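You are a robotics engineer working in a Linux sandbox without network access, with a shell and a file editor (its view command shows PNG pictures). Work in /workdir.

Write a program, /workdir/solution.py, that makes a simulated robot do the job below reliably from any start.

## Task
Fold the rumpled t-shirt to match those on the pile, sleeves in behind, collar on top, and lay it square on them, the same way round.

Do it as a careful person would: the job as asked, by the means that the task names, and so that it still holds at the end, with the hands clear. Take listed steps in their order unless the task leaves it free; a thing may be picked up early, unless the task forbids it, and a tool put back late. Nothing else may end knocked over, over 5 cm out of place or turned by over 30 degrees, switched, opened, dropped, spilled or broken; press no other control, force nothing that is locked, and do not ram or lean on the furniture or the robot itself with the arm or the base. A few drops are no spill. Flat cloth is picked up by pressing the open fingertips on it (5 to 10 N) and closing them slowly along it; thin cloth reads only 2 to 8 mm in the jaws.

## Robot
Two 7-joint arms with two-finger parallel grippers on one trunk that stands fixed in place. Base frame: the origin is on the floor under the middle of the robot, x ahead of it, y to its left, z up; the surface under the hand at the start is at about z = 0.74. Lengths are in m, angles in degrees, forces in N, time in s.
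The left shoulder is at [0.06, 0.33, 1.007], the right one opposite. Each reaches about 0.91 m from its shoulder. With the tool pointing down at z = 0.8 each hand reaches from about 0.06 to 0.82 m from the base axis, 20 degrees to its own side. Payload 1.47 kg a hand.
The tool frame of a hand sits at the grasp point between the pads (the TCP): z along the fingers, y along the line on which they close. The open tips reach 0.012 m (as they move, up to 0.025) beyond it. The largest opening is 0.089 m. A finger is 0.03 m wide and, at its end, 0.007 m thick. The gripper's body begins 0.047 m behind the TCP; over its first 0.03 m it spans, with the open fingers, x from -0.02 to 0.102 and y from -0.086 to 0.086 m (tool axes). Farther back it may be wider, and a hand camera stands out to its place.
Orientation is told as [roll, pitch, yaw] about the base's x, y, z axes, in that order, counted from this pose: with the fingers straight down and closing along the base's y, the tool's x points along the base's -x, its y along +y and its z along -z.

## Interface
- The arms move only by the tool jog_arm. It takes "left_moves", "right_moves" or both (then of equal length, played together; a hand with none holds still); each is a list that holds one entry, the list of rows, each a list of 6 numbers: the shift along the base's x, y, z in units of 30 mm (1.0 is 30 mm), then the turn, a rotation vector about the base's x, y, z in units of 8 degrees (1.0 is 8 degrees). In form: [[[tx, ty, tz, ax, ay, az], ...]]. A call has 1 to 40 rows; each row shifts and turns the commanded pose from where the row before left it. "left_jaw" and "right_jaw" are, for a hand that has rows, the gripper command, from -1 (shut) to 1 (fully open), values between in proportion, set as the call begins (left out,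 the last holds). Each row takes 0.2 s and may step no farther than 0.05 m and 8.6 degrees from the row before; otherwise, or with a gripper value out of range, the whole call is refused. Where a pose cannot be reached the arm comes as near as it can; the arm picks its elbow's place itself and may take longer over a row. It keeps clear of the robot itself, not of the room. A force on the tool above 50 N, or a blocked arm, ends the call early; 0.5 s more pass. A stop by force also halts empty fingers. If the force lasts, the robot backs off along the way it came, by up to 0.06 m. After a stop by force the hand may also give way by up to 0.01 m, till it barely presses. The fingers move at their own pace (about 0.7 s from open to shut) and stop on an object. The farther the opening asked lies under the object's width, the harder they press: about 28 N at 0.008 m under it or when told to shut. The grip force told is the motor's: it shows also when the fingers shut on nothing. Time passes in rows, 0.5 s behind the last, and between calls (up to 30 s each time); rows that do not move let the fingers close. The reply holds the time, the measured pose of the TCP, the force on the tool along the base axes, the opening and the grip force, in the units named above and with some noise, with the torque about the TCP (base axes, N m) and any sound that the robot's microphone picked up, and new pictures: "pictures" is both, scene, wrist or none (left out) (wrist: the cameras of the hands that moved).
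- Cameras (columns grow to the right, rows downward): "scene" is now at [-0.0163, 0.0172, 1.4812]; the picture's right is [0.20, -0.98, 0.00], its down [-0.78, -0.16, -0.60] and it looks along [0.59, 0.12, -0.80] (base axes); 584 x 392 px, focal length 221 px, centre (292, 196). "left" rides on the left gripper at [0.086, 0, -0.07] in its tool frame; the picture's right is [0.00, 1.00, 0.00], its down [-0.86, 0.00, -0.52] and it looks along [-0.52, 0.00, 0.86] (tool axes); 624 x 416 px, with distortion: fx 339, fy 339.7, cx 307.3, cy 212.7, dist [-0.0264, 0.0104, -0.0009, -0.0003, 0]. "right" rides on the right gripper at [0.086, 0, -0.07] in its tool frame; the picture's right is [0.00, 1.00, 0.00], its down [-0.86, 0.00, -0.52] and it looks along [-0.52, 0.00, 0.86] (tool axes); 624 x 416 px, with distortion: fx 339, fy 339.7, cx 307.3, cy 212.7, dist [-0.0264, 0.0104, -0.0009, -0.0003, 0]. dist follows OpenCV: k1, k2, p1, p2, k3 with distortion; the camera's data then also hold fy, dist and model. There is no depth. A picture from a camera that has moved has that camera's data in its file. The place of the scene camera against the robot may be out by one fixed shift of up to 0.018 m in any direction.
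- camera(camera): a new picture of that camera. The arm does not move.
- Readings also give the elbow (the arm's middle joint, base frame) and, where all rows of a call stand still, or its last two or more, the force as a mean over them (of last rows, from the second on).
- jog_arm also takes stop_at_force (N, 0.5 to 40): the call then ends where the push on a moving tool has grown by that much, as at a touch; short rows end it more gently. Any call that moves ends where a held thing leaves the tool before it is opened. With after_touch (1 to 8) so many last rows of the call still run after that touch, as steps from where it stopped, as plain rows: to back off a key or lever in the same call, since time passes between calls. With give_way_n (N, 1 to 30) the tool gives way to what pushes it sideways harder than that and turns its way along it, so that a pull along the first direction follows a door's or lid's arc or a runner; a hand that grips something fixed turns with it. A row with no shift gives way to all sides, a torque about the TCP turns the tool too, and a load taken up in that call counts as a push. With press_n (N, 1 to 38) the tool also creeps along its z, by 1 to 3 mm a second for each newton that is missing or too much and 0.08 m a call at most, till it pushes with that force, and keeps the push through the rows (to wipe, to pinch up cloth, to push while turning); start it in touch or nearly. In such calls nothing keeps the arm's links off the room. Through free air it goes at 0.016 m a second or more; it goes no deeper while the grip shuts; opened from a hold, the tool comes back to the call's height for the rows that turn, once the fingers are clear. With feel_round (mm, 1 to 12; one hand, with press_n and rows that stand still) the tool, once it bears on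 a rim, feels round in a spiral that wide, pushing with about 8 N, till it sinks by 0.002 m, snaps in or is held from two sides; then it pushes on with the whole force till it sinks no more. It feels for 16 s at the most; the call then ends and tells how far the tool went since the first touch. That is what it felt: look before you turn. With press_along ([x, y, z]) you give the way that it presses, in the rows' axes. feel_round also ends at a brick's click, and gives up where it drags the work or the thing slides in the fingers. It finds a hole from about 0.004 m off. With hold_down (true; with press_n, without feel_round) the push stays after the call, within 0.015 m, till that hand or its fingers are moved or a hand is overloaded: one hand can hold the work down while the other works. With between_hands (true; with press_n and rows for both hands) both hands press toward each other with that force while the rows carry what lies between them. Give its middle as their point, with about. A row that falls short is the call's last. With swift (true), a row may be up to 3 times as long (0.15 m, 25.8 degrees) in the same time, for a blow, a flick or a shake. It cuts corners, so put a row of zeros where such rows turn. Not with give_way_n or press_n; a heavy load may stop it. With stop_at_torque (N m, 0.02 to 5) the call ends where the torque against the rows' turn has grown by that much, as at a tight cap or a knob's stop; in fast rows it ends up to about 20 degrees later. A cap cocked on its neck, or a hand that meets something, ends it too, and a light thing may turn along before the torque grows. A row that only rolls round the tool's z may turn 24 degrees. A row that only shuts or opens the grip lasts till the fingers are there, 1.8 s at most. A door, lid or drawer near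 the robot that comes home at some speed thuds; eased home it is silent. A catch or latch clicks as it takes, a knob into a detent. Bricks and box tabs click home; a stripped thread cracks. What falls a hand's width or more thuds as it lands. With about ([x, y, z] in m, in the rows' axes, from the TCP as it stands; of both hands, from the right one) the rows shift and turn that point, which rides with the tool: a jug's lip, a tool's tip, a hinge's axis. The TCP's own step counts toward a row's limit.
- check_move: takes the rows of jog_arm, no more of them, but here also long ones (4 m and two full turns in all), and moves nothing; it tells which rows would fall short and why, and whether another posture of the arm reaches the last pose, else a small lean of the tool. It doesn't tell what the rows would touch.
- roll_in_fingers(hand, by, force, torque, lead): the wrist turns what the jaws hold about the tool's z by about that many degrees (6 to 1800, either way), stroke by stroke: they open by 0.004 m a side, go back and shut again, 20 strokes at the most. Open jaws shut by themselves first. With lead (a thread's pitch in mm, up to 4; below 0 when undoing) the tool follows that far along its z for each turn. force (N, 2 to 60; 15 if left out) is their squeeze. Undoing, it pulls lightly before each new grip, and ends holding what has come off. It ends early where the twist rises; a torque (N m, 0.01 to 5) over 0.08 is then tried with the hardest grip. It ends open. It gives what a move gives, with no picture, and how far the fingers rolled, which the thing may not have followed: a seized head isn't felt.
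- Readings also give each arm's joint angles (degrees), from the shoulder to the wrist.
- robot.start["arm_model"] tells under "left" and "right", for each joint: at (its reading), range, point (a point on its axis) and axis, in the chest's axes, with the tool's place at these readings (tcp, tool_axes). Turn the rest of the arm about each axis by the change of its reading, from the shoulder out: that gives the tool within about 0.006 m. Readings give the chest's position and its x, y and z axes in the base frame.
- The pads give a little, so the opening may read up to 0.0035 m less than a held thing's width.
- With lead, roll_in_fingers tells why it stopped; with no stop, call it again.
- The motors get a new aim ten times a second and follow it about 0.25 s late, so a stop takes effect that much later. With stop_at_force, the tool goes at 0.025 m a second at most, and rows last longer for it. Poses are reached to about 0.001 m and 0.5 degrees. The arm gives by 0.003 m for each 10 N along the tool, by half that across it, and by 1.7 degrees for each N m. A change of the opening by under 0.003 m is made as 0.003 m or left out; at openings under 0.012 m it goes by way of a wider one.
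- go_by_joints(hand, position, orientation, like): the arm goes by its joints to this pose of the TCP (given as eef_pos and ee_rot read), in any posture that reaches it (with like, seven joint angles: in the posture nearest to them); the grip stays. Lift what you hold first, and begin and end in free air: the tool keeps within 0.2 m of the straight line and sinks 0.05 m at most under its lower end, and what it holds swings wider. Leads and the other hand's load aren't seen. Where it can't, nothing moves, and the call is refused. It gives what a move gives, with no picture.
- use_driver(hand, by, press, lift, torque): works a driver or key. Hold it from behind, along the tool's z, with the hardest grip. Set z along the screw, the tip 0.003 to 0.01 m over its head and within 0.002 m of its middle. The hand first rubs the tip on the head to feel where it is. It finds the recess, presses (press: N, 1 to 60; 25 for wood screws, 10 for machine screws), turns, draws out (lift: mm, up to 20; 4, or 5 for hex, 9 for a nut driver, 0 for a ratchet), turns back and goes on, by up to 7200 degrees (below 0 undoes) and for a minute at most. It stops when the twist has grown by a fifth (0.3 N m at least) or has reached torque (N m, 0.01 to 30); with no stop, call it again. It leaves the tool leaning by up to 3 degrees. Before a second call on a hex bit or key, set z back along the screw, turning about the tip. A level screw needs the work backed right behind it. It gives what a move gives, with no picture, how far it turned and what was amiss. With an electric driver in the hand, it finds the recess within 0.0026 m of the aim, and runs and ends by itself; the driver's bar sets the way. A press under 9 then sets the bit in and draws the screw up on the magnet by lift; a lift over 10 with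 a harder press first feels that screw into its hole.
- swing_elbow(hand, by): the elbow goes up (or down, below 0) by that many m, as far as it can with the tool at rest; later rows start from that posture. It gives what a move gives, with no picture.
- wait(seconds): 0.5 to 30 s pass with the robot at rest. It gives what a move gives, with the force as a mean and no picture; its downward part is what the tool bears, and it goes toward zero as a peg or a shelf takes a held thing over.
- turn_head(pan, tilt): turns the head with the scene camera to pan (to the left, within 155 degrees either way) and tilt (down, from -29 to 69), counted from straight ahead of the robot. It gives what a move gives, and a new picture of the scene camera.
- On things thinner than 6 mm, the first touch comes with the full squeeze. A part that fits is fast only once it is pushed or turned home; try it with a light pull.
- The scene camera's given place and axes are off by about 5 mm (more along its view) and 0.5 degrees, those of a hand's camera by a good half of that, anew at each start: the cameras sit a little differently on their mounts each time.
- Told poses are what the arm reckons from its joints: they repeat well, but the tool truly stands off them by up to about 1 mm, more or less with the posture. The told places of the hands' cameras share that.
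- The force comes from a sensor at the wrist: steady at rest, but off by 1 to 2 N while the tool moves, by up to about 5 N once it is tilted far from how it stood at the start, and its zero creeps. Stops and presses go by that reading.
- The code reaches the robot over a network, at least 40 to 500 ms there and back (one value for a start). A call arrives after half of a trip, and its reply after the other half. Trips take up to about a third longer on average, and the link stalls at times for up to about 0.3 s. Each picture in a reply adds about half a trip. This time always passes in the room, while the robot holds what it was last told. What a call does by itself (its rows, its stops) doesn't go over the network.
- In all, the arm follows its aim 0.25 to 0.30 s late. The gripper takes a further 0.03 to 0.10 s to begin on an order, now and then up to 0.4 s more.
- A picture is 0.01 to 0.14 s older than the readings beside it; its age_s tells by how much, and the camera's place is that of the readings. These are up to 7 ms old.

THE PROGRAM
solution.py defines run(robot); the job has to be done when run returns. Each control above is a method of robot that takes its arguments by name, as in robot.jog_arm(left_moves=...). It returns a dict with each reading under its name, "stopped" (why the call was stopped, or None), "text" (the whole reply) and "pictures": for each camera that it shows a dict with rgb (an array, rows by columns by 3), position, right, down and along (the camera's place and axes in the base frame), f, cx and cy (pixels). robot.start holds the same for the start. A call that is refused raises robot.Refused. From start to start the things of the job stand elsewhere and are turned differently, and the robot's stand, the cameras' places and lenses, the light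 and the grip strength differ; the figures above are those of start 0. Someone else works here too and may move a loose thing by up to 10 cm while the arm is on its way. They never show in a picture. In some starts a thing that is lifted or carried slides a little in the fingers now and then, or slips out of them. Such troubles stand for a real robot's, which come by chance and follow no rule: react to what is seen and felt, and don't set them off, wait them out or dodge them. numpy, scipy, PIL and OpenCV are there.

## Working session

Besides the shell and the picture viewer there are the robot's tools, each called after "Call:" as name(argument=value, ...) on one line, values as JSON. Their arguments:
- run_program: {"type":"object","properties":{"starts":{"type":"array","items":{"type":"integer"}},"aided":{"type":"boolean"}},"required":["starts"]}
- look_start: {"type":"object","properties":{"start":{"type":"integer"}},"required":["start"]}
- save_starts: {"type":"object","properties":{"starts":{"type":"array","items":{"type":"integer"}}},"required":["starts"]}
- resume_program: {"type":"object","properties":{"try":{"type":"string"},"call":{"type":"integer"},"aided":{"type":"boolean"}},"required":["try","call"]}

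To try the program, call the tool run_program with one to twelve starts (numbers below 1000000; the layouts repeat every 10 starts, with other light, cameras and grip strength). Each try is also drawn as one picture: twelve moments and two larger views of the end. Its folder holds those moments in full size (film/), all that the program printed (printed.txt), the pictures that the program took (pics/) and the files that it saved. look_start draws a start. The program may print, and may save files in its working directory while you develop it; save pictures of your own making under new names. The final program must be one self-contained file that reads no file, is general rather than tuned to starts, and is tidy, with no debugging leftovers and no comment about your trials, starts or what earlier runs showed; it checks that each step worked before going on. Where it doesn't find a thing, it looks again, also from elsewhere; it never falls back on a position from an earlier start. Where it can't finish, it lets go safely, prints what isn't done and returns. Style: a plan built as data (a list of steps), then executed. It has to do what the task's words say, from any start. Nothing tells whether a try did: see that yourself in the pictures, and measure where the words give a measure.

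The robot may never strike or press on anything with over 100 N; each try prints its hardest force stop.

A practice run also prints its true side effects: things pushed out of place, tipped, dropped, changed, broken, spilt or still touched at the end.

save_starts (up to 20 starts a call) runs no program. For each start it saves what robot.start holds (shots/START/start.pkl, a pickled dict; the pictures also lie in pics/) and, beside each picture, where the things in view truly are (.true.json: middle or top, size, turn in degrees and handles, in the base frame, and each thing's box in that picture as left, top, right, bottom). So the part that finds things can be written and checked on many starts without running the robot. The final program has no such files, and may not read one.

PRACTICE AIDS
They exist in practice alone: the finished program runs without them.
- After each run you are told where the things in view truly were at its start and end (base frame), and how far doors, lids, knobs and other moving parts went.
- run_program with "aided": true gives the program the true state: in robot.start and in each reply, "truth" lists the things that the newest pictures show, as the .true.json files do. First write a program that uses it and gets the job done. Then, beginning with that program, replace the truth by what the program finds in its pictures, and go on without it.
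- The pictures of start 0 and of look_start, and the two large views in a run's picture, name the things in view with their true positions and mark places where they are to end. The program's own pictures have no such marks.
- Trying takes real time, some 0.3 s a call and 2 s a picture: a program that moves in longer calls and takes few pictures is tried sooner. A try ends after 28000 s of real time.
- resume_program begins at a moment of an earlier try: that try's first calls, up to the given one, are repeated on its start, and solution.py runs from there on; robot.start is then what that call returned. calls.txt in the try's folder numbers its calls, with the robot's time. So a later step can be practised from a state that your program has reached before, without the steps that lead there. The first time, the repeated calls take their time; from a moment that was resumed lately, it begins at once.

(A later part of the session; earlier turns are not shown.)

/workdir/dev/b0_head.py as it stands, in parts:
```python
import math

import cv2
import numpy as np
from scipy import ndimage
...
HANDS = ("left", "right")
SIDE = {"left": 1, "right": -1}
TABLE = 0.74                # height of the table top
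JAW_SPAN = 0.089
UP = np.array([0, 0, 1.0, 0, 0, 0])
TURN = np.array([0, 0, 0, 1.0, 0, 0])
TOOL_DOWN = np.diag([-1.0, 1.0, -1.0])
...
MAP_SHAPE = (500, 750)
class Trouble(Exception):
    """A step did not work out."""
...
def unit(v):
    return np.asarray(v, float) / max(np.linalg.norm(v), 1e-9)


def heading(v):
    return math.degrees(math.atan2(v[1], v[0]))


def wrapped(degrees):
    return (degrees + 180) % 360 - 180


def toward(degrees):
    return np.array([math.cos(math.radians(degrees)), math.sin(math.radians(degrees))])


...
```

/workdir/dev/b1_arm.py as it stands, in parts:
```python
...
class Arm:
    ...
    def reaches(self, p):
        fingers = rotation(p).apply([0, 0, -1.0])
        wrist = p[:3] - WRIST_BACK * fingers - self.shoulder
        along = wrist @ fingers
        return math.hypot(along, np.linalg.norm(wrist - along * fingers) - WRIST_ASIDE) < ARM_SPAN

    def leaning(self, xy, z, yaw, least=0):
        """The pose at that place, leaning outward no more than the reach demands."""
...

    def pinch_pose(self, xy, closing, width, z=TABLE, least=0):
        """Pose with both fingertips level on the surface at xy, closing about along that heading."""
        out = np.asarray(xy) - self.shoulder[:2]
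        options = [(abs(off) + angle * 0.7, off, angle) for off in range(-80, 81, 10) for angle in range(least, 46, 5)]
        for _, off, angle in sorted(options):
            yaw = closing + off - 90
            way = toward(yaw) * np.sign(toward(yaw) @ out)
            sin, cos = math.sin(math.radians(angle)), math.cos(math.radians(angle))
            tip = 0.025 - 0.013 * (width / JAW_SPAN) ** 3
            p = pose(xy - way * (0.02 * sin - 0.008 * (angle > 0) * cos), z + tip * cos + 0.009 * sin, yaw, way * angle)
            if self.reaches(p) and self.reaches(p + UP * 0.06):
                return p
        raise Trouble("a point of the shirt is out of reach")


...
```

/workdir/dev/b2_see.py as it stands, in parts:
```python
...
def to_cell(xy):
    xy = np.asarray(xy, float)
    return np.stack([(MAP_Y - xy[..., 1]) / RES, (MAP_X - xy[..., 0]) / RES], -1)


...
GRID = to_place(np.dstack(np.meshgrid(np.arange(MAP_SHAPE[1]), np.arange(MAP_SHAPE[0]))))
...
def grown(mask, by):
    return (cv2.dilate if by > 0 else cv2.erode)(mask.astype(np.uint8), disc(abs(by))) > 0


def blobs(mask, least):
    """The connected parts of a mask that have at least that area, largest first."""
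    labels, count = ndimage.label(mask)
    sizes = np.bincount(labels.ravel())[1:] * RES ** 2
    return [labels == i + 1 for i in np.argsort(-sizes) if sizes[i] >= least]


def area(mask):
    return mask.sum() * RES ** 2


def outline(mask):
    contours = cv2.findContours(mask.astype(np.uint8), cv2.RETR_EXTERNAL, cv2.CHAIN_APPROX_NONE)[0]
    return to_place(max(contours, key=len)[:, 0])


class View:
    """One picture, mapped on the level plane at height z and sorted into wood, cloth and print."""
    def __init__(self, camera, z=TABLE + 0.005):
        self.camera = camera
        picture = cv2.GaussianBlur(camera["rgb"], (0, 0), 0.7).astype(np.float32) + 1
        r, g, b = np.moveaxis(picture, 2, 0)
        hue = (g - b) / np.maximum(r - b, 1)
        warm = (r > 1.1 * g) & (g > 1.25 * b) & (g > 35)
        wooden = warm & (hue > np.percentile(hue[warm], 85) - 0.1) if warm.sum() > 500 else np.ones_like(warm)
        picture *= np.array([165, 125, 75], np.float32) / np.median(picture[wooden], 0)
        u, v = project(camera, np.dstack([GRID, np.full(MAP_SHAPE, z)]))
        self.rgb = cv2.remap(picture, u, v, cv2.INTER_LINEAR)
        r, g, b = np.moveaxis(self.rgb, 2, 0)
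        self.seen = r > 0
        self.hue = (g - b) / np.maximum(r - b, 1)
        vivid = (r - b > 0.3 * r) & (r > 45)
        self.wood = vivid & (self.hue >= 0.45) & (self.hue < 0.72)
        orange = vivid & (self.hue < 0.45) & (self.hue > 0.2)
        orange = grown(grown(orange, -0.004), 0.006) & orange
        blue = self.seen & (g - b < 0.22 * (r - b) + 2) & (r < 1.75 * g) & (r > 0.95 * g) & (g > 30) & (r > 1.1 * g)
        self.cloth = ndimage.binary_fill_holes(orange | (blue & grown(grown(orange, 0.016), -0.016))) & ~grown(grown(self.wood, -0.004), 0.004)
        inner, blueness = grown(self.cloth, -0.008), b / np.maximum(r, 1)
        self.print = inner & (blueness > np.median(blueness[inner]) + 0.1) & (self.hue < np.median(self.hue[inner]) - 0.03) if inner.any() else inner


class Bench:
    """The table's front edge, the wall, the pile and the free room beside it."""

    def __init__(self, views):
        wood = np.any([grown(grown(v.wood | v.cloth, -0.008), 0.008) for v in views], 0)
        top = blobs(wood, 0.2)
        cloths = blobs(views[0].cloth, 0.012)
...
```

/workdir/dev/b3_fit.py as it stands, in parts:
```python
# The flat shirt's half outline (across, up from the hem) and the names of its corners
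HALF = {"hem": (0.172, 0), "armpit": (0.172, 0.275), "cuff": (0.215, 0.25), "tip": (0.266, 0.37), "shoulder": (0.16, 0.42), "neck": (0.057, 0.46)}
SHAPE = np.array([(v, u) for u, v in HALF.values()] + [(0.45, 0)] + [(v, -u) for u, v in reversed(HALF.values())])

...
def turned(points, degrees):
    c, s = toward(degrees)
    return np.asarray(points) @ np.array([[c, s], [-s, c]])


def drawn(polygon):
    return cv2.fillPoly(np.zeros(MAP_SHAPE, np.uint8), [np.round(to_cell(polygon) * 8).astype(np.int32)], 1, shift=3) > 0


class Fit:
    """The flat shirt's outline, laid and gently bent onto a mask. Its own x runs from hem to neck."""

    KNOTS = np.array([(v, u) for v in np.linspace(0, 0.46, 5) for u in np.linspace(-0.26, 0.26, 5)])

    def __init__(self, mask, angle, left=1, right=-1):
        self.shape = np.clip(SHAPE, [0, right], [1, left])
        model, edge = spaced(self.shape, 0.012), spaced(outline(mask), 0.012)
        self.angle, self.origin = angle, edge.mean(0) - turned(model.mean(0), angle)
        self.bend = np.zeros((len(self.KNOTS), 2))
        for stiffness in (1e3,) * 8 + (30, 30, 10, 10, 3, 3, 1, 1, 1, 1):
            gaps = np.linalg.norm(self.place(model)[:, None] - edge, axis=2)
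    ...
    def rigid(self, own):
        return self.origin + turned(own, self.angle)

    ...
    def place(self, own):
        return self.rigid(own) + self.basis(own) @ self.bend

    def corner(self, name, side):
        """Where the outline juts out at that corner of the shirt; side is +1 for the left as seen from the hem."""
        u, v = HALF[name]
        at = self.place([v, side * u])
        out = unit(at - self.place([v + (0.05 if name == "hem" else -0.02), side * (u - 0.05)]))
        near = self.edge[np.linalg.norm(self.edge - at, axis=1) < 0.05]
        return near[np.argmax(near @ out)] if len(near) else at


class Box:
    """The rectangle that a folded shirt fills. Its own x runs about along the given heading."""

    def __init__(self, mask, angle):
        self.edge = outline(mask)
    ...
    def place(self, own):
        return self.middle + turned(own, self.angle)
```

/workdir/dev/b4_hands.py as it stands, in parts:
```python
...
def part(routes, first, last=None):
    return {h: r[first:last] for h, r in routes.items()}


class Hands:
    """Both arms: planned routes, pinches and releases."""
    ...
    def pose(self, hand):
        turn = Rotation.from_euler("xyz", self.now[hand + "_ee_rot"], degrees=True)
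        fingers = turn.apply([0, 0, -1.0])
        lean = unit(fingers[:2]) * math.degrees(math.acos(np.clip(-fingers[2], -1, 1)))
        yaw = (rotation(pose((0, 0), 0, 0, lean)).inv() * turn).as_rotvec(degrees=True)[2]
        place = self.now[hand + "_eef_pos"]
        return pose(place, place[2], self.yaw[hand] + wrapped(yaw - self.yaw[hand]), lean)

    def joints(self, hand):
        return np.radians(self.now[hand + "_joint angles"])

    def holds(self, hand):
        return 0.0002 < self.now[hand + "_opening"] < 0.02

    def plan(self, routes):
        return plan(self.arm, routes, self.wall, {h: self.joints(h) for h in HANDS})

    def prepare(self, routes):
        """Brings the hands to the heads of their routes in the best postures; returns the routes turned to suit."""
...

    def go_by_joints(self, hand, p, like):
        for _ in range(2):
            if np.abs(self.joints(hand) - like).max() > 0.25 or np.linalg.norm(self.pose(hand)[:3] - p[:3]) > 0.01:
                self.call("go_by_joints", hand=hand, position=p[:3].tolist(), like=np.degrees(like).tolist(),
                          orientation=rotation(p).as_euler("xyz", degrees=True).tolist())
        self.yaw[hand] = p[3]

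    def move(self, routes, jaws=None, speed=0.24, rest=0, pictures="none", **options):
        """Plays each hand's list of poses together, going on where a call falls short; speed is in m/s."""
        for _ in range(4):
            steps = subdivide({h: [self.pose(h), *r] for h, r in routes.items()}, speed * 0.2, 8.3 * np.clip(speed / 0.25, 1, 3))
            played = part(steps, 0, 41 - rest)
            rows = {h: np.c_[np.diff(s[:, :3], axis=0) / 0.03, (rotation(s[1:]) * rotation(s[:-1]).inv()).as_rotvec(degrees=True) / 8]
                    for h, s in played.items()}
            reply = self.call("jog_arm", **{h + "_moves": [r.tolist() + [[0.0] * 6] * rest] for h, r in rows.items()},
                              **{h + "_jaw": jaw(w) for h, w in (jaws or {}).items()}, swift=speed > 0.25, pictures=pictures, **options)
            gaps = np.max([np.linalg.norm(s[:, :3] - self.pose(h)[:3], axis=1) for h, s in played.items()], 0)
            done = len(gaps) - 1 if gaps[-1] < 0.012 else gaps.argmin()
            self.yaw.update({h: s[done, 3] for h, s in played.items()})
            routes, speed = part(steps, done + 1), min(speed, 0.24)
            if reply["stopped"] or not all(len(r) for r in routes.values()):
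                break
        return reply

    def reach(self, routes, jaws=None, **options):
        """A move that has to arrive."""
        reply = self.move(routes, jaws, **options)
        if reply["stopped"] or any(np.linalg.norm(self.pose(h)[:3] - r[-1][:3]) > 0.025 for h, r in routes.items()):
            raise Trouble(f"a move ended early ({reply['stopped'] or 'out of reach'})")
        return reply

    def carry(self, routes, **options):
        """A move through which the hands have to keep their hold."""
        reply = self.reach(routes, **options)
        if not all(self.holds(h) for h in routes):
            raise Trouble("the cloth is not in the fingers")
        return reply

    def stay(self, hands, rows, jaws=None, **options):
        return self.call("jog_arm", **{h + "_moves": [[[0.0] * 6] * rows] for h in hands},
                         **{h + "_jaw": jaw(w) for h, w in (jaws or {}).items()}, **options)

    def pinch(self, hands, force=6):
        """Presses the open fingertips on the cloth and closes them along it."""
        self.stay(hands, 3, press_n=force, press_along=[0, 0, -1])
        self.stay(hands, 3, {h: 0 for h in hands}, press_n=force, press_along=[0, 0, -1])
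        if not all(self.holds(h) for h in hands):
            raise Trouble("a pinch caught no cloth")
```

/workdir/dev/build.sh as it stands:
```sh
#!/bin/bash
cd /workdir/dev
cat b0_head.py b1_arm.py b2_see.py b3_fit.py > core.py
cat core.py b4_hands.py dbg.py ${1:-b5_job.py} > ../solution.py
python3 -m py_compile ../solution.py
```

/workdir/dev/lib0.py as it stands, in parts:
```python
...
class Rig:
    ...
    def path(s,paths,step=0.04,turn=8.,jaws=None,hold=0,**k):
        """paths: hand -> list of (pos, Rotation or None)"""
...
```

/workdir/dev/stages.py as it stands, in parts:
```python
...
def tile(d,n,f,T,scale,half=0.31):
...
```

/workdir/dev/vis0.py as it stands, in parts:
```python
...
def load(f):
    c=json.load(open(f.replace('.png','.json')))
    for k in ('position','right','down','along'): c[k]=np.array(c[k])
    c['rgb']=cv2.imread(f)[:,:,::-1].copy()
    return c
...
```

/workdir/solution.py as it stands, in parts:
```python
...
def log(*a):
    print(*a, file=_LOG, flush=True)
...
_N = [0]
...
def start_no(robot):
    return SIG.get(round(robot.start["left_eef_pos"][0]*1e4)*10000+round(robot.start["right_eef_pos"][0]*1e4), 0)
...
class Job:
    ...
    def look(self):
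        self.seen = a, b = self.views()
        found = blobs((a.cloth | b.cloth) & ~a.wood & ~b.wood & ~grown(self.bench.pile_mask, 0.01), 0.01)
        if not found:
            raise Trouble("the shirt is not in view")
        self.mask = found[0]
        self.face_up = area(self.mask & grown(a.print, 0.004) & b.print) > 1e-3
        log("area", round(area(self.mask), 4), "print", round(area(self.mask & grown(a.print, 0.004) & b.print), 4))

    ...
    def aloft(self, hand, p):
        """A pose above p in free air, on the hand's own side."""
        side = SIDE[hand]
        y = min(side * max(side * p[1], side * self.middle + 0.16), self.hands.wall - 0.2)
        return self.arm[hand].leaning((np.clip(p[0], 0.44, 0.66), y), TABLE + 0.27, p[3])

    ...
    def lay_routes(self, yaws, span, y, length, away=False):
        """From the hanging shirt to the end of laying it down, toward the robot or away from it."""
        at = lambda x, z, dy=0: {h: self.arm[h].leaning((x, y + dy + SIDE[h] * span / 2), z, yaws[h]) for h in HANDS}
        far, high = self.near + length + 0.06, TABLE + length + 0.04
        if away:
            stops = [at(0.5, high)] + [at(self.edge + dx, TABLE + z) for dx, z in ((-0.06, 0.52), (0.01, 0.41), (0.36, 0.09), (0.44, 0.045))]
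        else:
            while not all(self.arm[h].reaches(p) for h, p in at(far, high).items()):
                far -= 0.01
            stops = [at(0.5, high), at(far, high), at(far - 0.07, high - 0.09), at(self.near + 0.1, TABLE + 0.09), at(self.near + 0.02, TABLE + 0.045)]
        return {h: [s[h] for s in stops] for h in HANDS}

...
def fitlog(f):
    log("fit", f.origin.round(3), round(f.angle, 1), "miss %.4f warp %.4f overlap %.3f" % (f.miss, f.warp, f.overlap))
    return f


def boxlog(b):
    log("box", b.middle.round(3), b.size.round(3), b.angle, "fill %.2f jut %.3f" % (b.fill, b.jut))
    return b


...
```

View /tmp/m.png

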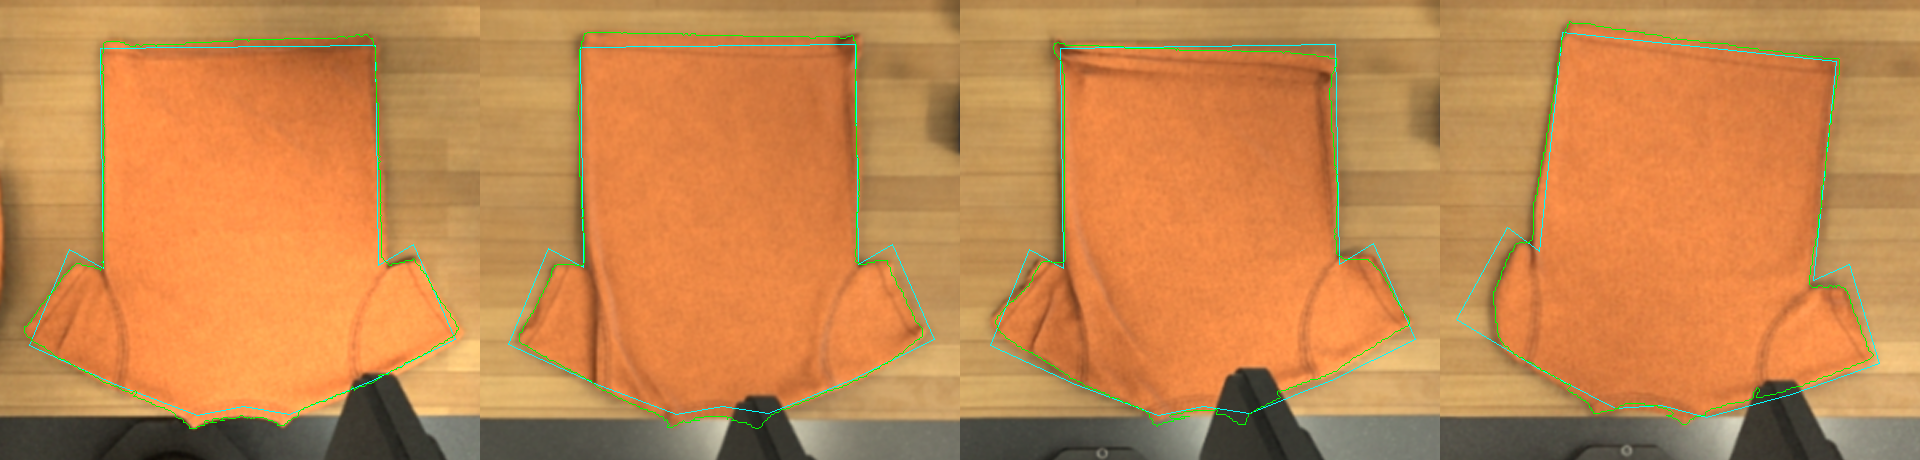

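```bash
cd /workdir/dev; cp b5_job.py old_b5_011.py; cp b4_hands.py old_b4_011.py
python3 - <<'EOF'
import re
s=open('b3_fit.py').read()
s=s.replace('"armpit": (0.172, 0.275), "cuff": (0.215, 0.25), "tip": (0.266, 0.37), "shoulder": (0.16, 0.42), "neck": (0.057, 0.46)}','"armpit": (0.172, 0.287), "cuff": (0.213, 0.275), "tip": (0.268, 0.372), "shoulder": (0.16, 0.432), "neck": (0.057, 0.484)}')
s=s.replace('[(0.45, 0)]','[(0.473, 0)]').replace('np.linspace(0, 0.46, 5)','np.linspace(0, 0.48, 5)')
s=s.replace('''        return near[np.argmax(near @ out)] if len(near) else at
''','''        return near[np.argmax(near @ out)] if len(near) else at

    def tip(self, side):
        """The outermost point of a sleeve, in the shirt's own axes."""
        own = self.own(self.edge)
        return own[np.argmax(side * own[:, 1] + 0.3 * own[:, 0] - (own[:, 0] < 0.28))]
''')
open('b3_fit.py','w').write(s)
s=open('b2_see.py').read()
s=s.replace('''if inner.any() else inner
''','''if inner.any() else inner

    def creases(self, region):
        """The area of the shadows that ridges cast within a region of cloth."""
        inside = (region & grown(self.cloth, -0.014)).astype(np.float32)
        light = np.log(np.maximum(self.rgb[..., 0], 1)) * inside
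        wide, narrow = (cv2.GaussianBlur(light, (0, 0), s) / np.maximum(cv2.GaussianBlur(inside, (0, 0), s), 1e-3) for s in (8, 1.5))
        return area((wide - narrow) * inside > 0.06)
''')
open('b2_see.py','w').write(s)
s=open('b0_head.py').read()
s=s.replace("import math\n","import math\nfrom collections import namedtuple\nfrom functools import partial\n")
s=s.replace("TURN = np","DOWNWARD = [0, 0, -1]\nTURN = np")
open('b0_head.py','w').write(s)
s=open('b4_hands.py').read()
a=s.index("    def plan(self, routes):"); b=s.index("    def go_by_joints")
s=s[:a]+'''    def prepare(self, choices):
        """Picks the first of the routes that runs clear, and brings the hands to its head; returns it turned to suit."""
        least, best = 5, None
        for routes in choices:
            risk, postures = plan(self.arm, routes, self.wall, {h: self.joints(h) for h in HANDS})
            log("risk", round(risk, 2), {h: (int(t), np.degrees(q).round().tolist()) for h, (t, q) in postures.items()})
            if risk < least:
                least, best = risk, (routes, postures)
            if risk < 1:
                break
        if best is None:
            raise Trouble("the arms have no clear way for that")
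        routes, postures = best
        routes = {h: [p + TURN * postures[h][0] for p in r] for h, r in routes.items()}
        for h, (_, q) in postures.items():
            self.go_by_joints(h, routes[h][0], q)
        return routes

'''+s[b:]
a=s.index("    def pinch(self")
s=s[:a]+'''    def press(self, hands, force=6, jaws=None, **options):
        return self.stay(hands, 3, jaws, press_n=force, press_along=DOWNWARD, **options)

    def pinch(self, hands):
        """Presses the open fingertips on the cloth and closes them along it; returns the hands that caught too little."""
        self.press(hands)
        self.press(hands, jaws={h: 0 for h in hands})
        return [h for h in hands if not self.holds(h, 0.0014)]

'''
s=s.replace('''    def holds(self, hand):
        return 0.0002 <''','''    def holds(self, hand, least=0.0002):
        return least <''')
open('b4_hands.py','w').write(s)
s=open('b1_arm.py').read()
s=s.replace('''            if self.reaches(p) and self.reaches(p + UP * 0.06):
                return p
        raise Trouble("a point of the shirt is out of reach")''','''            if self.reaches(p) and self.reaches(p + UP * 0.06):
                break
        return p''')
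s=s.replace("def pinch_pose(self, xy, closing, width, z=TABLE, least=0):","def pinch_pose(self, xy, closing, width, least=0, z=TABLE):")
open('b1_arm.py','w').write(s)
EOF
cat > b5_job.py <<'EOF'

# ---------------------------------------------------------------- the job

NARROW, WIDE = 0.03, 0.045   # openings for a pinch at a flat edge and on thick cloth


class Job:
    def __init__(self, robot):
        self.hands = Hands(robot)
        self.arm = self.hands.arm
        self.near, self.middle = 0.33, 0.03
        self.slack = 1.0
        self.laid_by = None
        self.on_pile = False

    # ---- looking

    def views(self, back=0.0):
        for h in HANDS:
            p = pose((self.near + 0.01 - back, self.middle + SIDE[h] * (0.17 + back)), 1.3 + back, 180, (42, 0))
            swings = np.array([0, -0.05, 0.05, -0.1, 0.1])
            q = self.arm[h].postures(np.tile(p, (len(swings), 1)), swings)
            self.hands.go_by_joints(h, p, q[np.argmin(self.arm[h].risk(q, self.hands.wall - 0.03) + np.abs(swings))])
        pictures = self.hands.stay(HANDS, 1, {h: JAW_SPAN for h in HANDS}, pictures="wrist")["pictures"]
        return [View(pictures[h]) for h in HANDS]

    def survey(self):
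        self.bench = b = Bench(self.views())
        self.hands.wall, self.near, self.middle = b.wall, max(b.front + 0.02, 0.33), b.middle
        self.centre = float(np.clip(0, b.right + 0.3, b.left - 0.3))
        log("bench", np.round([b.front, b.wall, b.left, b.right], 3))
        self.pile, self.pile_print = self.see_pile()
        self.width = self.pile.size[1] + 0.009
        self.look()

    def see_pile(self):
        at = self.bench.pile_at
        p = pose((max(at[0] - 0.1, 0.36), at[1] - 0.06), 1.12, 180, (30, 6))
        p = self.hands.prepare([{"left": [p, p + UP * 0.01]}])["left"][0]
        view = View(self.hands.reach({"left": [p]}, {"left": JAW_SPAN}, rest=2, pictures="wrist")["pictures"]["left"], TABLE + 0.03)
        mask = min(blobs(view.cloth, 0.02), key=lambda m: np.linalg.norm(GRID[m].mean(0) - at))
        box, mark = Box(mask, 0), GRID[mask & view.print].mean(0)
        log("pile", box.middle.round(3), box.size.round(3), box.angle, round(box.jut, 3), "print", mark.round(3))
        return box, mark

    def look(self):
        self.seen = a, b = self.views()
        found = blobs((a.cloth | b.cloth) & ~a.wood & ~b.wood & ~grown(self.bench.pile_mask, 0.01), 0.01)
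        if not found:
            raise Trouble("the shirt is not in view")
        self.mask = found[0]
        self.print = self.mask & grown(a.print, 0.004) & b.print
        self.face_up = area(self.print) > 5e-4
        log("area", round(area(self.mask), 4), "print", round(area(self.print), 4))

    def creases(self, region):
        return np.mean([view.creases(region & grown(self.mask, -0.014)) for view in self.seen])

    def inward(self, xy):
        near = self.mask & (np.linalg.norm(GRID - xy, axis=2) < 0.05)
        return unit(GRID[near if near.any() else self.mask].mean(0) - xy)

    def bulk(self, xy):
        return area(self.mask & (np.linalg.norm(GRID - xy, axis=2) < 0.08))

    def edge_grip(self, xy, out, inset):
        """The point that far inside the outline, on the line through xy along the heading `out`."""
        line = xy + np.outer(np.arange(-0.05, 0.05, 0.001), toward(out))
        cells = np.clip(np.round(to_cell(line)).astype(int), 0, np.array(MAP_SHAPE[::-1]) - 1)
        inside = line[self.mask[cells[:, 1], cells[:, 0]]]
        return (inside[-1] if len(inside) else xy) - toward(out) * inset

    # ---- handling

    def aloft(self, hand, p):
        """A pose above p in free air, on the hand's own side."""
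        side = SIDE[hand]
        y = min(side * max(side * p[1], side * self.middle + 0.16), self.hands.wall - 0.2)
        return self.arm[hand].leaning((np.clip(p[0], 0.44, 0.66), y), TABLE + 0.27, p[3])

    def approach(self, choices, width):
        """Picks one of the routes and lowers the fingers to its head; returns it."""
        whole = lambda h, r: [self.aloft(h, r[0]), r[0] + UP * 0.06, *r, r[-1] + UP * 0.06, self.aloft(h, r[-1])]
        routes = self.hands.prepare({h: whole(h, r) for h, r in routes.items()} for routes in choices)
        self.hands.reach(part(routes, 0, 2), {h: width for h in routes}, speed=0.45)
        self.hands.reach({h: [r[2] + UP * 0.008] for h, r in routes.items()})
        return part(routes, 2, -2)

    def take(self, choices, width):
        """Pinches the cloth at the head of one of the routes; returns the rest of it."""
        routes = self.approach(choices, width)
        missed = self.hands.pinch(list(routes))
        if missed:
            log("MISSED", missed)
            deeper = {h: routes[h][0] + np.r_[self.inward(routes[h][0][:2]) * 0.008, 0.008, 0, 0, 0] for h in missed}
            self.hands.stay(missed, 2, {h: 0.02 for h in missed})
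            self.hands.reach({h: [routes[h][0] + UP * 0.03] for h in missed})
            self.hands.reach({h: [p + UP * 0.03, p + UP * 0.03, p] for h, p in deeper.items()}, {h: width + 0.012 for h in missed})
            if self.hands.pinch(missed):
                raise Trouble("a pinch caught no cloth")
        return part(routes, 1)

    def let_go(self, ways, width=0.035):
        """Opens the fingers and leaves, at first along the ways."""
        ends = {h: (self.hands.pose(h), np.r_[way, 0, 0, 0, 0]) for h, way in ways.items()}
        self.hands.move({h: [p, p, p + on + UP * 0.005, p + on + UP * 0.06] for h, (p, on) in ends.items()}, {h: width for h in ways})
        self.hands.reach({h: [self.aloft(h, p)] for h, (p, _) in ends.items()}, speed=0.45)

    def free_hands(self):
        """After a mishap: puts down on the table what the hands hold, and lifts them clear."""
        high = [h for h in HANDS if self.hands.holds(h) and self.hands.pose(h)[2] > TABLE + 0.2]
        low = [h for h in HANDS if self.hands.pose(h)[2] < TABLE + 0.2]
        if len(high) == 1:
            hand, other = high[0], HANDS[high[0] == "left"]
            p = self.hands.pose(other)
            self.hands.move({other: [self.arm[other].leaning((0.42, self.middle + SIDE[other] * 0.28), 1.2, p[3])]}, {other: WIDE})
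            self.hands.move(self.lay_routes({hand: self.hands.pose(hand)[3]}, 0.08, self.middle, 0.46))
        elif high:
            span = min(np.linalg.norm(self.hands.pose("left")[:3] - self.hands.pose("right")[:3]), 0.3)
            self.hands.move(self.lay_routes({h: self.hands.pose(h)[3] for h in HANDS}, span, self.middle, 0.42))
        if high or low:
            self.let_go({h: (0, 0) for h in high or low})
        self.laid_by = None

    # ---- spreading

    def lay_routes(self, yaws, span, y, length, away=False):
        """From the hanging shirt to the end of laying it down, toward the robot or away from it."""
        at = lambda x, z: {h: self.arm[h].leaning((x, y + SIDE[h] * span / 2), z, yaw) for h, yaw in yaws.items()}
        far, high = self.near + length + 0.06, TABLE + length + 0.04
        if away:
            edge = max(self.bench.front + 0.005, 0.3)
            end = min(max(self.bench.front + 0.025, 0.3), 0.41) + 0.44
            stops = [at(0.5, high), at(edge - 0.06, TABLE + 0.52), at(edge + 0.01, TABLE + 0.41), at(end - 0.08, TABLE + 0.09), at(end, TABLE + 0.045)]
        else:
            while not all(self.arm[h].reaches(p) for h, p in at(far, high).items()):
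                far -= 0.01
            stops = [at(0.5, high), at(far, high), at(far - 0.07, high - 0.09), at(self.near + 0.1, TABLE + 0.09), at(self.near + 0.02, TABLE + 0.045)]
        return {h: [s[h] for s in stops] for h in yaws}

    def spread(self, choices, y, length, width, away=False):
        """Holds the shirt up by two points, draws them taut and lays it down. A choice gives each hand's place and closing heading."""
        def routes_for(grips):
            line = grips["left"][0] - grips["right"][0]
            poses = {h: self.arm[h].pinch_pose(xy, closing, width) for h, (xy, closing) in grips.items()}
            lay = self.lay_routes({h: p[3] + wrapped(90 - heading(line)) for h, p in poses.items()}, np.linalg.norm(line), y, length, away)
            return {h: [p, self.arm[h].leaning(p[:2], TABLE + 0.14, p[3]), *lay[h]] for h, p in poses.items()}

        routes = self.take(map(routes_for, choices), width)
        self.hands.carry(part(routes, 0, 2), speed=0.4)
        self.hands.move({h: [self.arm[h].leaning((r[1][0], y + SIDE[h] * 0.33), r[1][2], r[1][3])] for h, r in routes.items()}, stop_at_force=3)
        if not all(self.hands.holds(h) for h in HANDS):
            raise Trouble("the cloth slipped out of the fingers")
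        span = np.linalg.norm(self.hands.pose("left")[:3] - self.hands.pose("right")[:3]) - 0.012
        log("span", span)
        self.hands.carry(self.lay_routes({h: r[1][3] for h, r in routes.items()}, span, y, length, away))
        self.let_go({h: (V["retreat"] if away else -0.02, 0) for h in HANDS}, 0.03 if away else 0.06)

    def open_out(self):
        """Spreads the shirt by its two farthest ends or, after that, by one of them and the corner that hung lowest."""
        edge = outline(self.mask & (GRID[..., 0] > self.bench.front + 0.005))[::2]
        low = edge[edge[:, 0] < self.near + 0.09]
        if self.laid_by is None or not len(low):
            gaps = np.linalg.norm(edge[:, None] - edge, axis=2)
            ends, keep = edge[list(np.unravel_index(gaps.argmax(), gaps.shape))], HANDS
        else:
            old = [low[np.argmax(SIDE[h] * low[:, 1] - 0.5 * low[:, 0])] for h in self.laid_by]
            ends = [edge[edge[:, 0].argmax()], min(old, key=self.bulk)]
            keep = [HANDS[int(ends[0][1] < ends[1][1])]]
        left, right = sorted((p + self.inward(p) * 0.022 for p in ends), key=lambda p: -p[1])
        y = self.middle - 0.05 * sum(SIDE[h] for h in keep)
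        self.laid_by = None
        self.spread([{"left": (a, heading(a - b) + turn), "right": (b, heading(a - b) + turn)} for a, b in ((left, right), (right, left)) for turn in (90, 0)], y, 0.42, WIDE)
        self.laid_by = keep

    def is_spread(self):
        self.fit = fit = fitlog(Fit.best(self.mask))
        hem = np.linalg.norm(fit.corner("hem", 1) - fit.corner("hem", -1))
        log("hem", round(hem, 3))
        return fit.overlap > 0.72 and hem > 0.3

    def draw_sleeve(self):
        """Pinches the tip of the shorter sleeve and draws it out flat."""
        fit = self.fit
        side = min((1, -1), key=lambda s: s * fit.tip(s)[1])
        own = fit.own(fit.edge)
        tip = own[np.argmax(side * own[:, 1] + V["tipward"] * own[:, 0] - (side * own[:, 1] < 0.16))]
        goal = fit.rigid([HALF["tip"][1], side * (HALF["tip"][0] - 0.008)])
        xy = fit.rigid(tip) + self.inward(fit.rigid(tip)) * 0.012
        log("draw", side, tip, xy, goal)

        def routes_for(hand, slant):
            arm = self.arm[hand]
            grip = arm.pinch_pose(xy, fit.angle + slant * side, NARROW)
            return {hand: [grip, arm.leaning(xy, TABLE + 0.05, grip[3]), arm.leaning(goal, TABLE + 0.04, grip[3])]}

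        hands = HANDS if xy[1] > self.middle else HANDS[::-1]
        routes = self.take((routes_for(h, slant) for h in hands for slant in (50, 90)), NARROW)
        self.hands.carry(routes, speed=0.12)
        self.let_go({h: unit(goal - xy) * 0.015 for h in routes})

    def lay_out(self):
        """Holds the shirt up by its hem and lays it face down, with the collar toward the robot."""
        side = 1 if self.face_up else -1
        a, b = (self.fit.corner("hem", s) for s in (side, -side))
        across = heading(a - b)
        down = across + 90 * side
        by_sides = {h: (self.edge_grip(xy - toward(down) * 0.014, out, 0.008), across) for h, xy, out in zip(HANDS, (a, b), (across, across + 180))}
        by_hem = {h: (self.edge_grip(xy - toward(across) * SIDE[h] * 0.011, down, 0.008), down) for h, xy in zip(HANDS, (a, b))}
        self.laid_by = None
        self.spread([by_sides, by_hem][::V["hem"]], self.centre, 0.46, NARROW, away=True)

    def is_flat(self, slack=1.0):
        if not self.is_spread() or self.face_up:
            return False
        fit, slack = self.fit, slack * self.slack
        body = drawn(fit.rigid(np.array([[0, -0.172], [0, 0.172], [0.42, 0.172], [0.42, -0.172]])))
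        bare, creases = area(body & ~self.mask) / area(body), self.creases(grown(body, -0.026))
        log("flat bare %.3f creases %.0f" % (bare, creases * 1e4), "tips", fit.tip(1).round(3), fit.tip(-1).round(3))
        return (abs(wrapped(fit.angle - 180)) < 8 * slack and bare < 0.055 * slack and creases < 0.0042 * slack
                and abs(fit.rigid([0.24, 0])[1] - self.centre) < 0.06 and fit.rigid([0.48, 0])[0] > self.bench.front - 0.03)

    def short_sleeves(self):
        return [side for side in (1, -1) if side * self.fit.tip(side)[1] < 0.243]

    def sleeves_open(self):
        self.fit = Fit(self.mask, self.fit.angle)
        return not self.short_sleeves()

    def sweep(self):
        """Strokes open the cuffs that lie folded on top, while the other hand holds the shirt down."""
        stops = (0.125, 0.37, 0.006), (0.21, 0.365, 0.006), (0.265, 0.36, 0.008)
        routes = self.approach([{h: [pose(self.fit.rigid([v, -SIDE[h] * u]), TABLE + 0.025 + z, self.fit.angle) for u, v, z in stops] for h in HANDS}], 0)
        for side in self.short_sleeves():
            other, hand = HANDS[::side]
            self.hands.press([other], 4, hold_down=True)
            self.hands.reach(part({hand: routes[hand]}, 0, 1))
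            self.hands.move(part({hand: routes[hand]}, 1), speed=0.1, **V["guard"])
            self.hands.reach({hand: [self.hands.pose(hand) + UP * 0.05, routes[hand][0] + UP * 0.05, routes[hand][0] + UP * 0.008]})
        self.let_go({h: (0, 0) for h in HANDS}, 0)

    def turn_out(self):
        """Lifts a sleeve till the cuff under it hangs free, sets it down with the cuff outward and draws it flat."""
        fit, side = self.fit, self.short_sleeves()[0]
        hand, out, slant = HANDS[side > 0], toward(fit.angle + 90 * side), fit.angle + 75 * side
        grip = self.arm[hand].pinch_pose(self.edge_grip(fit.rigid(fit.tip(side) - [0.008, 0]), slant, 0.012), slant, NARROW)
        way = {"a": ((-0.005, 0.04), (-0.02, 0.085), (-0.025, 0.05), (-0.07, 0.018)), "b": ((-0.01, 0.05), (-0.03, 0.11), (-0.03, 0.06), (-0.08, 0.02))}[V["unroll"]]
        routes = self.take([{hand: [grip] + [grip + np.r_[out * d, z, 0, 0, 0] for d, z in way]}], NARROW)
        self.hands.carry(routes, speed=0.12)
        self.let_go({hand: (0, 0)})
        self.look()
        if not self.sleeves_open():
            self.draw_sleeve()

    # ---- folding

    def fold_over(self, choices, width, rise, least=0.01):
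        """Carries the cloth over in an arc. A choice gives each hand's place, closing heading, least lean and goal."""
        def route(hand, xy, closing, lean, goal):
            arm, height = self.arm[hand], max(rise * np.linalg.norm(goal - xy) / 2 - 0.015, least)
            grip = arm.pinch_pose(xy, closing, width, lean)
            arc = (0.08, 0.4), (0.28, 0.85), (0.5, 1), (0.72, 0.85), (0.92, 0.4), (1, 0)
            return [grip] + [arm.leaning(xy + (goal - xy) * f, TABLE + 0.04 + up * height, grip[3], lean) for f, up in arc]

        routes = self.take(({h: route(h, *grip) for h, grip in grips.items()} for grips in choices), width)
        self.hands.carry(routes, speed=0.16)
        self.let_go({h: unit(r[-1][:2] - r[0][:2]) * 0.015 for h, r in routes.items()}, 0.04)

    def fold_side(self, side):
        """Folds one side, with its sleeve, onto the back."""
        fit, (own, other) = self.fit, HANDS[::-side]
        out, tip = fit.angle + 90 * side, fit.tip(side)
        mirrored = lambda xy: fit.rigid(fit.own(xy) * [1, -1] + [0, side * (self.width + 0.016)])
        hem = self.edge_grip(fit.corner("hem", side) + toward(fit.angle) * 0.022, out, 0.008)

        def grips(slant, lean):
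            cuff = self.edge_grip(fit.rigid(tip - [0.004, 0]), fit.angle + slant * side, 0.012)
            return {other: (cuff, fit.angle + slant * side, lean, mirrored(cuff)), own: (hem, out, 0, mirrored(hem))}

        self.fold_over((grips(slant, lean) for slant in (50, 70, 30, 90) for lean in (25, 10)), NARROW, 0.75, 0.01 if abs(tip[1]) > 0.235 else 0.05)

    def side_folded(self, side):
        half = self.width / 2
        fit = fitlog(Fit(self.mask, self.fit.angle, half if side > 0 else 1, -half))
        own = fit.own(fit.edge)
        own = own[(own[:, 0] > 0.02) & (own[:, 0] < 0.42) & (side * own[:, 1] > 0)]
        jut, dent = (side * own[:, 1]).max() - half, half - (side * own[:, 1]).min()
        log("side jut %.3f dent %.3f" % (jut, dent))
        if fit.overlap < 0.85 or jut > 0.018 * self.slack or dent > 0.024 * self.slack or self.face_up:
            return False
        self.fit = fit
        return True

    def fold_collar(self):
        """Folds the collar end over onto the hem, so that the chest comes on top."""
        box = boxlog(Box(self.mask, self.fit.angle - 180))
        own = box.own(box.edge)
        neck, hem = np.percentile(own[:, 0], [0.5, 94])
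        sides = lambda a, b: np.percentile(own[(own[:, 0] > a) & (own[:, 0] < b), 1], [20, 80])
        top, bottom, deep = sides(neck + 0.04, neck + 0.09), sides(hem - 0.1, hem - 0.03), 0.036
        log("collar", top, bottom, neck, hem)

        def grip(side, slant):
            y = side * (np.ptp(top) / 2 - 0.012)
            return (box.place([neck + deep, top.mean() + y]), box.angle - side * slant, 0,
                    box.place([hem - V["short"] - deep, bottom.mean() + y + side * 0.004 + V["shift"]]))

        self.fold_over(({h: grip(SIDE[h], slant) for h in HANDS} for slant in (25, 0, 45)), 0.036, 0.45)

    def is_packet(self):
        self.box = box = boxlog(Box(self.mask, wrapped(self.fit.angle - 180)))
        if not self.face_up:
            return False
        log("packet print", box.own(GRID[self.print].mean(0)).round(3), "creases %.0f" % (self.creases(~grown(self.print, 0.012)) * 1e4))
        return np.all(np.abs(box.size - [0.243, self.width]) < 0.035 * self.slack) and box.jut < 0.03 * self.slack

    # ---- stacking

    def tow(self):
        """Draws the folded shirt by a corner of its fold onto the pile, on a curve that leaves it square."""
        box, pile, arm, ray = self.box, self.pile, self.arm["left"], 139
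        out = toward(box.angle + ray)
        corner = box.edge[np.argmax((box.edge - box.middle) @ out - 3 * np.abs((box.edge - box.middle) @ turned(out, 90)))]
        start = corner - out * V["tow"][1]
        grip, lever = arm.pinch_pose(start, heading(out), V["tow"][0]) + UP * 0.006, np.linalg.norm(start - box.middle)
        back = 0.009 / lever
        ways = np.array([out, toward(pile.angle + ray)])
        ends = box.middle - ways[0] * back, pile.place(box.own(start) + V["offset"]) - ways[1] * (back + lever)
        curve = CubicHermiteSpline([0, 1], ends, ways * np.linalg.norm(ends[1] - ends[0]))
        route, t = [grip], np.linspace(0, 1, 7)
        for rear, way in zip(curve(t), curve(t, 1)):
            xy = rear + unit(way) * (back + lever)
            gap = np.max(np.abs(pile.own(xy)) - pile.size / 2)
            z = min(np.interp(gap, [0.05, 0.13], [0.115, 0.05]), 0.08 + 2.5 * np.linalg.norm(rear - ends[1]))
            lean = np.interp(self.hands.wall - xy[1], [0.09, 0.25], [22, 0])
            route.append(arm.leaning(xy, TABLE + z, grip[3] + wrapped(heading(way) - heading(out))) + [0, 0, 0, 0, 0, lean])
        log("tow", np.round(route, 3)[:, :4].tolist())
        self.hands.carry(self.take([{"left": route}], V["tow"][0]), speed=0.6)
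        self.let_go({"left": (0, 0)})
        self.on_pile = True

    def is_stacked(self):
        return self.on_pile

    def attempt(self, step):
        log("STEP", step.name)
        try:
            step.act(self)
        except Trouble as trouble:
            log("TROUBLE", trouble)
            self.free_hands()
        if self.on_pile:
            self.see_pile()
        else:
            self.look()


def fitlog(f):
    log("fit", f.origin.round(3), round(f.angle, 1), "miss %.4f warp %.4f overlap %.3f" % (f.miss, f.warp, f.overlap))
    return f


def boxlog(b):
    log("box", b.middle.round(3), b.size.round(3), round(b.angle, 1), "fill %.2f jut %.3f" % (b.fill, b.jut))
    return b


# A step is tried while the shirt is ready for it and until it is done. One that is not needed may be left undone.
Step = namedtuple("Step", "name ready act done tries needed")
still_flat = partial(Job.is_flat, slack=1.4)
left_folded, right_folded = (partial(Job.side_folded, side=s) for s in (-1, 1))
PLAN = [
    Step("spread the shirt out", lambda job: True, Job.open_out, Job.is_spread, 5, True),
    Step("draw out the sleeve that it hung by", lambda job: job.laid_by and V["draw"], Job.draw_sleeve, Job.sleeves_open, 1, False),
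    Step("lay it face down", Job.is_spread, Job.lay_out, Job.is_flat, 3, True),
    Step("stroke the cuffs open", still_flat, Job.sweep, Job.sleeves_open, 1, False),
    Step("turn out cuffs that lie underneath", still_flat, Job.turn_out, Job.sleeves_open, 1, False),
    Step("fold the left side in", still_flat, partial(Job.fold_side, side=-1), left_folded, 2, True),
    Step("fold the right side in", left_folded, partial(Job.fold_side, side=1), right_folded, 2, True),
    Step("fold the collar end over", right_folded, Job.fold_collar, Job.is_packet, 2, True),
    Step("lay it on the pile", Job.is_packet, Job.tow, Job.is_stacked, 3, True),
]


def execute(job):
    """Goes through the plan, starting afresh where a step goes wrong. Returns the name of the step left undone, if any."""
    for _ in range(V["passes"]):
        for step in PLAN:
            tries = 0
            while not (done := step.done(job)) and tries < step.tries and step.ready(job):
                job.attempt(step)
                tries += 1
                if _N[0] > V["calls"]:
                    return step.name
            if step.needed and not done:
                break
        else:
            return None
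        log("AFRESH", step.name)
        job.slack += 0.1
        if tries == step.tries:
            job.attempt(PLAN[0])
    return step.name


V = dict(passes=3, calls=230, retreat=0.035, hem=1, draw=1, tipward=0.8, guard=dict(stop_at_force=5), unroll="a", short=0.005, shift=-0.012, tow=(0.045, 0.02), offset=np.array([0.008, -0.01]))


def run(robot):
    try:
        k = start_no(robot)
        V.update(hem=[1, -1][k % 2], draw=k % 3 != 0, unroll="ab"[k // 2 % 2], guard=[dict(stop_at_force=5), {}][k // 6 % 2], tow=[(0.045, 0.02), (0.034, 0.014)][k // 2 % 2])
        log("variant", V)
        job = Job(robot)
        job.survey()
        log("END", execute(job))
    except Exception:
        import traceback
        log("ERR", traceback.format_exc())
EOF
./build.sh && cat > fake.py <<'EOF'
"""kinematic stand-in for the robot, to check planning offline"""
import pickle,sys,os,numpy as np
os.chdir('/tmp'); sys.path.insert(0,'/workdir')
import solution as S
from solution import *
S.log=lambda *a: print('    ',*a) if VERB[0] else None
VERB=[1]
LAY={0:(0.35,0.69,(0.555,0.507),-0.33),1:(0.40,0.79,(0.604,0.607),-0.23),2:(0.25,0.69,(0.454,0.507),-0.33),3:(0.25,0.59,(0.454,0.407),-0.43),5:(0.30,0.54,(0.504,0.357),-0.48),6:(0.35,0.79,(0.555,0.607),-0.23),7:(0.30,0.79,(0.504,0.607),-0.23),9:(0.20,0.54,(0.404,0.357),-0.48)}
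class R:
    class Refused(Exception): pass
    def __init__(s): s.start=pickle.load(open('/workdir/shots/0/start.pkl','rb'))
class Stop(Exception): pass
rect=np.array([[-.118,-.105],[.118,-.105],[.118,.105],[-.118,.105]]); bx=lambda p,a=0:Box(drawn(turned(rect,a)+p),a)
def job(L):
    J=Job(R()); f,w,p,r=LAY[L]
    class B: front=f; wall=w; left=p[1]-0.11; right=r; pile_at=np.array(p); middle=(left+r)/2
    J.bench=b=B; J.hands.wall,J.near,J.middle=w,max(f+0.02,0.33),b.middle
    J.centre=float(np.clip(0,b.right+0.3,b.left-0.3)); J.width=0.216; J.pile=bx(B.pile_at)
    for h in HANDS:
        P=pose((J.near+0.03,J.middle+SIDE[h]*0.17),1.3,180,(38,0)); J.hands.now[h+'_joint angles']=np.degrees(J.arm[h].postures(P[None],np.array([0.]))[0])
    def prep(choices):
        out=[]
        for routes in choices:
            risk,ch=plan(J.arm,routes,J.hands.wall,{h:J.hands.joints(h) for h in HANDS}); out.append('%.1f'%risk)
            if risk<1: break
        raise Stop('/'.join(out))
    J.hands.prepare=prep
    return J
def T(name,f):
    try: f()
    except (Stop,Trouble) as e: print(name,e,end=' | ')
if __name__=='__main__':
    import time
    VERB[0]=0
    for L in (1,0,7,2,5,9):
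        J=job(L); print('L',L); m,c=J.middle,J.centre; A=np.array; t=time.time(); n=min(max(J.bench.front+0.025,0.3),0.41)-0.015
        J.mask=drawn(turned(SHAPE,82)+[J.near+0.18,J.middle-0.17]); J.face_up=True; J.fit=Fit(J.mask,82)
        for w in (1,-1): S.V['hem']=w; T('hem',J.lay_out)
        T('draw',J.draw_sleeve)
        for a in (0,-9,9):
            J.mask=mask=drawn(turned(SHAPE-[0.24,0],180+a)+[n+0.24,c]); J.fit=f=Fit(mask,180); J.face_up=False
            if a==0:
                for w in (1,-1): S.V['hem']=w; T('rehem',J.lay_out)
                T('sweep',J.sweep)
                for w in (1,-1): J.short_sleeves=lambda:[w]; T('unroll',J.turn_out)
            T('left',lambda:J.fold_side(-1)); T('right',lambda:J.fold_side(1))
            J.mask=drawn(turned(np.clip(SHAPE,[0,-.105],[1,.105])-[0.24,0],180+a)+[n+0.24,c]); T('up',J.fold_collar)
            J.box=bx([n+0.36,c],a); T('tow',J.tow); print()
        print(round(time.time()-t))
EOF
python3 fake.py
```

```text
L 1
hem 0.0 | hem 0.0 | draw 0.0 | rehem 0.0 | rehem 0.0 | sweep 0.0 | unroll 0.0 | unroll 0.0 | left 4.5/4.8/3.6/5.0/4.1/4.9/3.3/4.8 | right 10.4/12.8/9.2/13.4/10.0/13.3/9.8/13.6 | up 0.0 | tow 0.9 | 
left 8.7/8.7/8.4/8.5/8.0/8.5/7.3/8.2 | right 0.0 | up 0.0 | tow 0.9 | 
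left 0.3 | right 120.8/121.7/120.3/121.2/121.0/122.0/119.0/121.4 | up 0.0 | tow 1.0 | 
4
L 0
hem 0.0 | hem 0.0 | draw 0.0 | rehem 0.0 | rehem 0.0 | sweep 0.0 | unroll 0.0 | unroll 0.0 | left 1.3/4.0/2.1/4.6/2.1/4.5/3.0/5.6 | right 1.3/4.0/2.0/4.5/1.6/4.6/2.9/5.4 | up 0.0 | tow 0.0 | 
left 5.0/8.4/5.1/8.2/5.5/8.3/5.5/8.0 | right 0.0 | up 0.0 | tow 0.8 | 
left 0.0 | right 6.2/8.5/5.0/8.2/5.5/8.3/5.4/8.1 | up 0.0 | tow 0.0 | 
4
L 7
hem 0.0 | hem 0.0 | draw 0.0 | rehem 0.0 | rehem 0.0 | sweep 0.0 | unroll 0.0 | unroll 0.0 | left 0.0 | right 0.0 | up 0.0 | tow 0.1 | 
left 2.5/5.1/2.4/5.0/3.0/5.5/2.3/5.1 | right 0.0 | up 0.0 | tow 0.0 | 
left 0.0 | right 2.2/4.6/1.3/4.4/8.2/4.9/6.7/4.4 | up 0.0 | tow 1.0 | 
2
L 2
hem 0.0 | hem 0.0 | draw 0.0 | rehem 0.0 | rehem 0.0 | sweep 0.0 | unroll 0.0 | unroll 0.0 | left 2.4/0.8 | right 0.0 | up 0.0 | tow 0.0 | 
left 1.3/5.9/2.5/6.2/1.3/5.7/4.8/6.6 | right 1.0 | up 0.0 | tow 0.0 | 
left 6.1/0.0 | right 1.3/5.9/2.6/6.2/7.7/5.8/5.0/6.6 | up 0.0 | tow 1.0 | 
3
L 5
hem 0.0 | hem 0.0 | draw 0.0 | rehem 0.0 | rehem 0.0 | sweep 0.0 | unroll 0.0 | unroll 0.0 | left 0.0 | right 0.0 | up 0.0 | tow 0.0 | 
left 1.7/4.8/2.5/5.0/8.1/4.9/5.1/5.9 | right 0.0 | up 0.0 | tow 0.0 | 
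left 0.0 | right 2.6/5.1/2.2/4.8/2.8/5.3/2.5/4.8 | up 0.0 | tow 0.0 | 
3
L 9
hem 0.0 | hem 0.0 | draw 0.0 | rehem 0.0 | rehem 0.0 | sweep 0.0 | unroll 0.0 | unroll 0.0 | left 0.0 | right 0.0 | up 0.0 | tow 0.2 | 
left 0.3 | right 0.0 | up 0.0 | tow 0.2 | 
left 0.0 | right 1.7/5.4/2.3/5.2/2.1/5.1/2.8/5.0 | up 0.0 | tow 0.2 | 
2
```

```bash
cd /workdir/dev; sed -i 's/for slant in (50, 70, 30, 90) for lean in (25, 10)/for lean in (25, 35, 45) for slant in (50, 35, 65)/; s/0.025, 0.3), 0.41)/0.025, 0.3), 0.405)/' b5_job.py fake.py; ./build.sh; python3 fake.py | sed -E 's/(re)?hem 0.0 \| //g; s/(draw|sweep|unroll|up) 0.0 \| //g'
```

```text
L 1
left 4.5/4.1/4.0/1.4/1.5/2.4/4.1/3.7/3.1 | right 10.4/8.8/9.5/10.4/6.4/8.8/12.1/4.8/8.6 | tow 0.9 | 
left 8.7/8.7/8.6/7.7/7.9/7.5/5.2/7.1/4.9 | right 0.0 | tow 0.9 | 
left 0.3 | right 120.8/121.1/120.4/120.5/120.5/121.3/121.3/120.4/124.4 | tow 1.0 | 
4
L 0
left 1.3/2.1/1.7/0.8 | right 1.3/2.1/1.7/2.7/6.0/6.4/9.1/1.3/11.4 | tow 0.0 | 
left 5.0/5.6/5.3/5.2/5.0/4.3/11.9/7.4/12.8 | right 0.0 | tow 0.8 | 
left 0.0 | right 6.2/5.7/5.3/45.7/5.0/86.8/129.9/107.2/8.1 | tow 0.0 | 
4
L 7
left 0.0 | right 0.0 | tow 0.1 | 
left 2.5/2.7/2.4/1.3/2.9/0.7 | right 0.0 | tow 0.0 | 
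left 0.0 | right 2.2/8.3/1.5/2.7/8.3/1.3/1.3/2.2/6.7 | tow 1.0 | 
2
L 2
left 2.4/2.5/0.0 | right 0.0 | tow 0.0 | 
left 1.3/1.2/2.0/1.9/1.1/2.9/3.4/6.7/16.4 | right 1.0 | tow 0.0 | 
left 6.1/0.0 | right 1.3/4.3/1.9/3.7/5.6/3.5/11.0/11.3/6.1 | tow 1.0 | 
3
L 5
left 0.0 | right 0.0 | tow 0.0 | 
left 1.7/8.9/2.4/1.0 | right 0.0 | tow 0.0 | 
left 0.0 | right 2.6/2.6/3.2/1.5/2.1/1.2/14.5/9.8/17.5 | tow 0.0 | 
2
L 9
left 0.0 | right 0.0 | tow 0.2 | 
left 0.3 | right 0.0 | tow 0.2 | 
left 0.0 | right 1.7/1.9/2.0/33.8/0.5 | tow 0.2 | 
2
```

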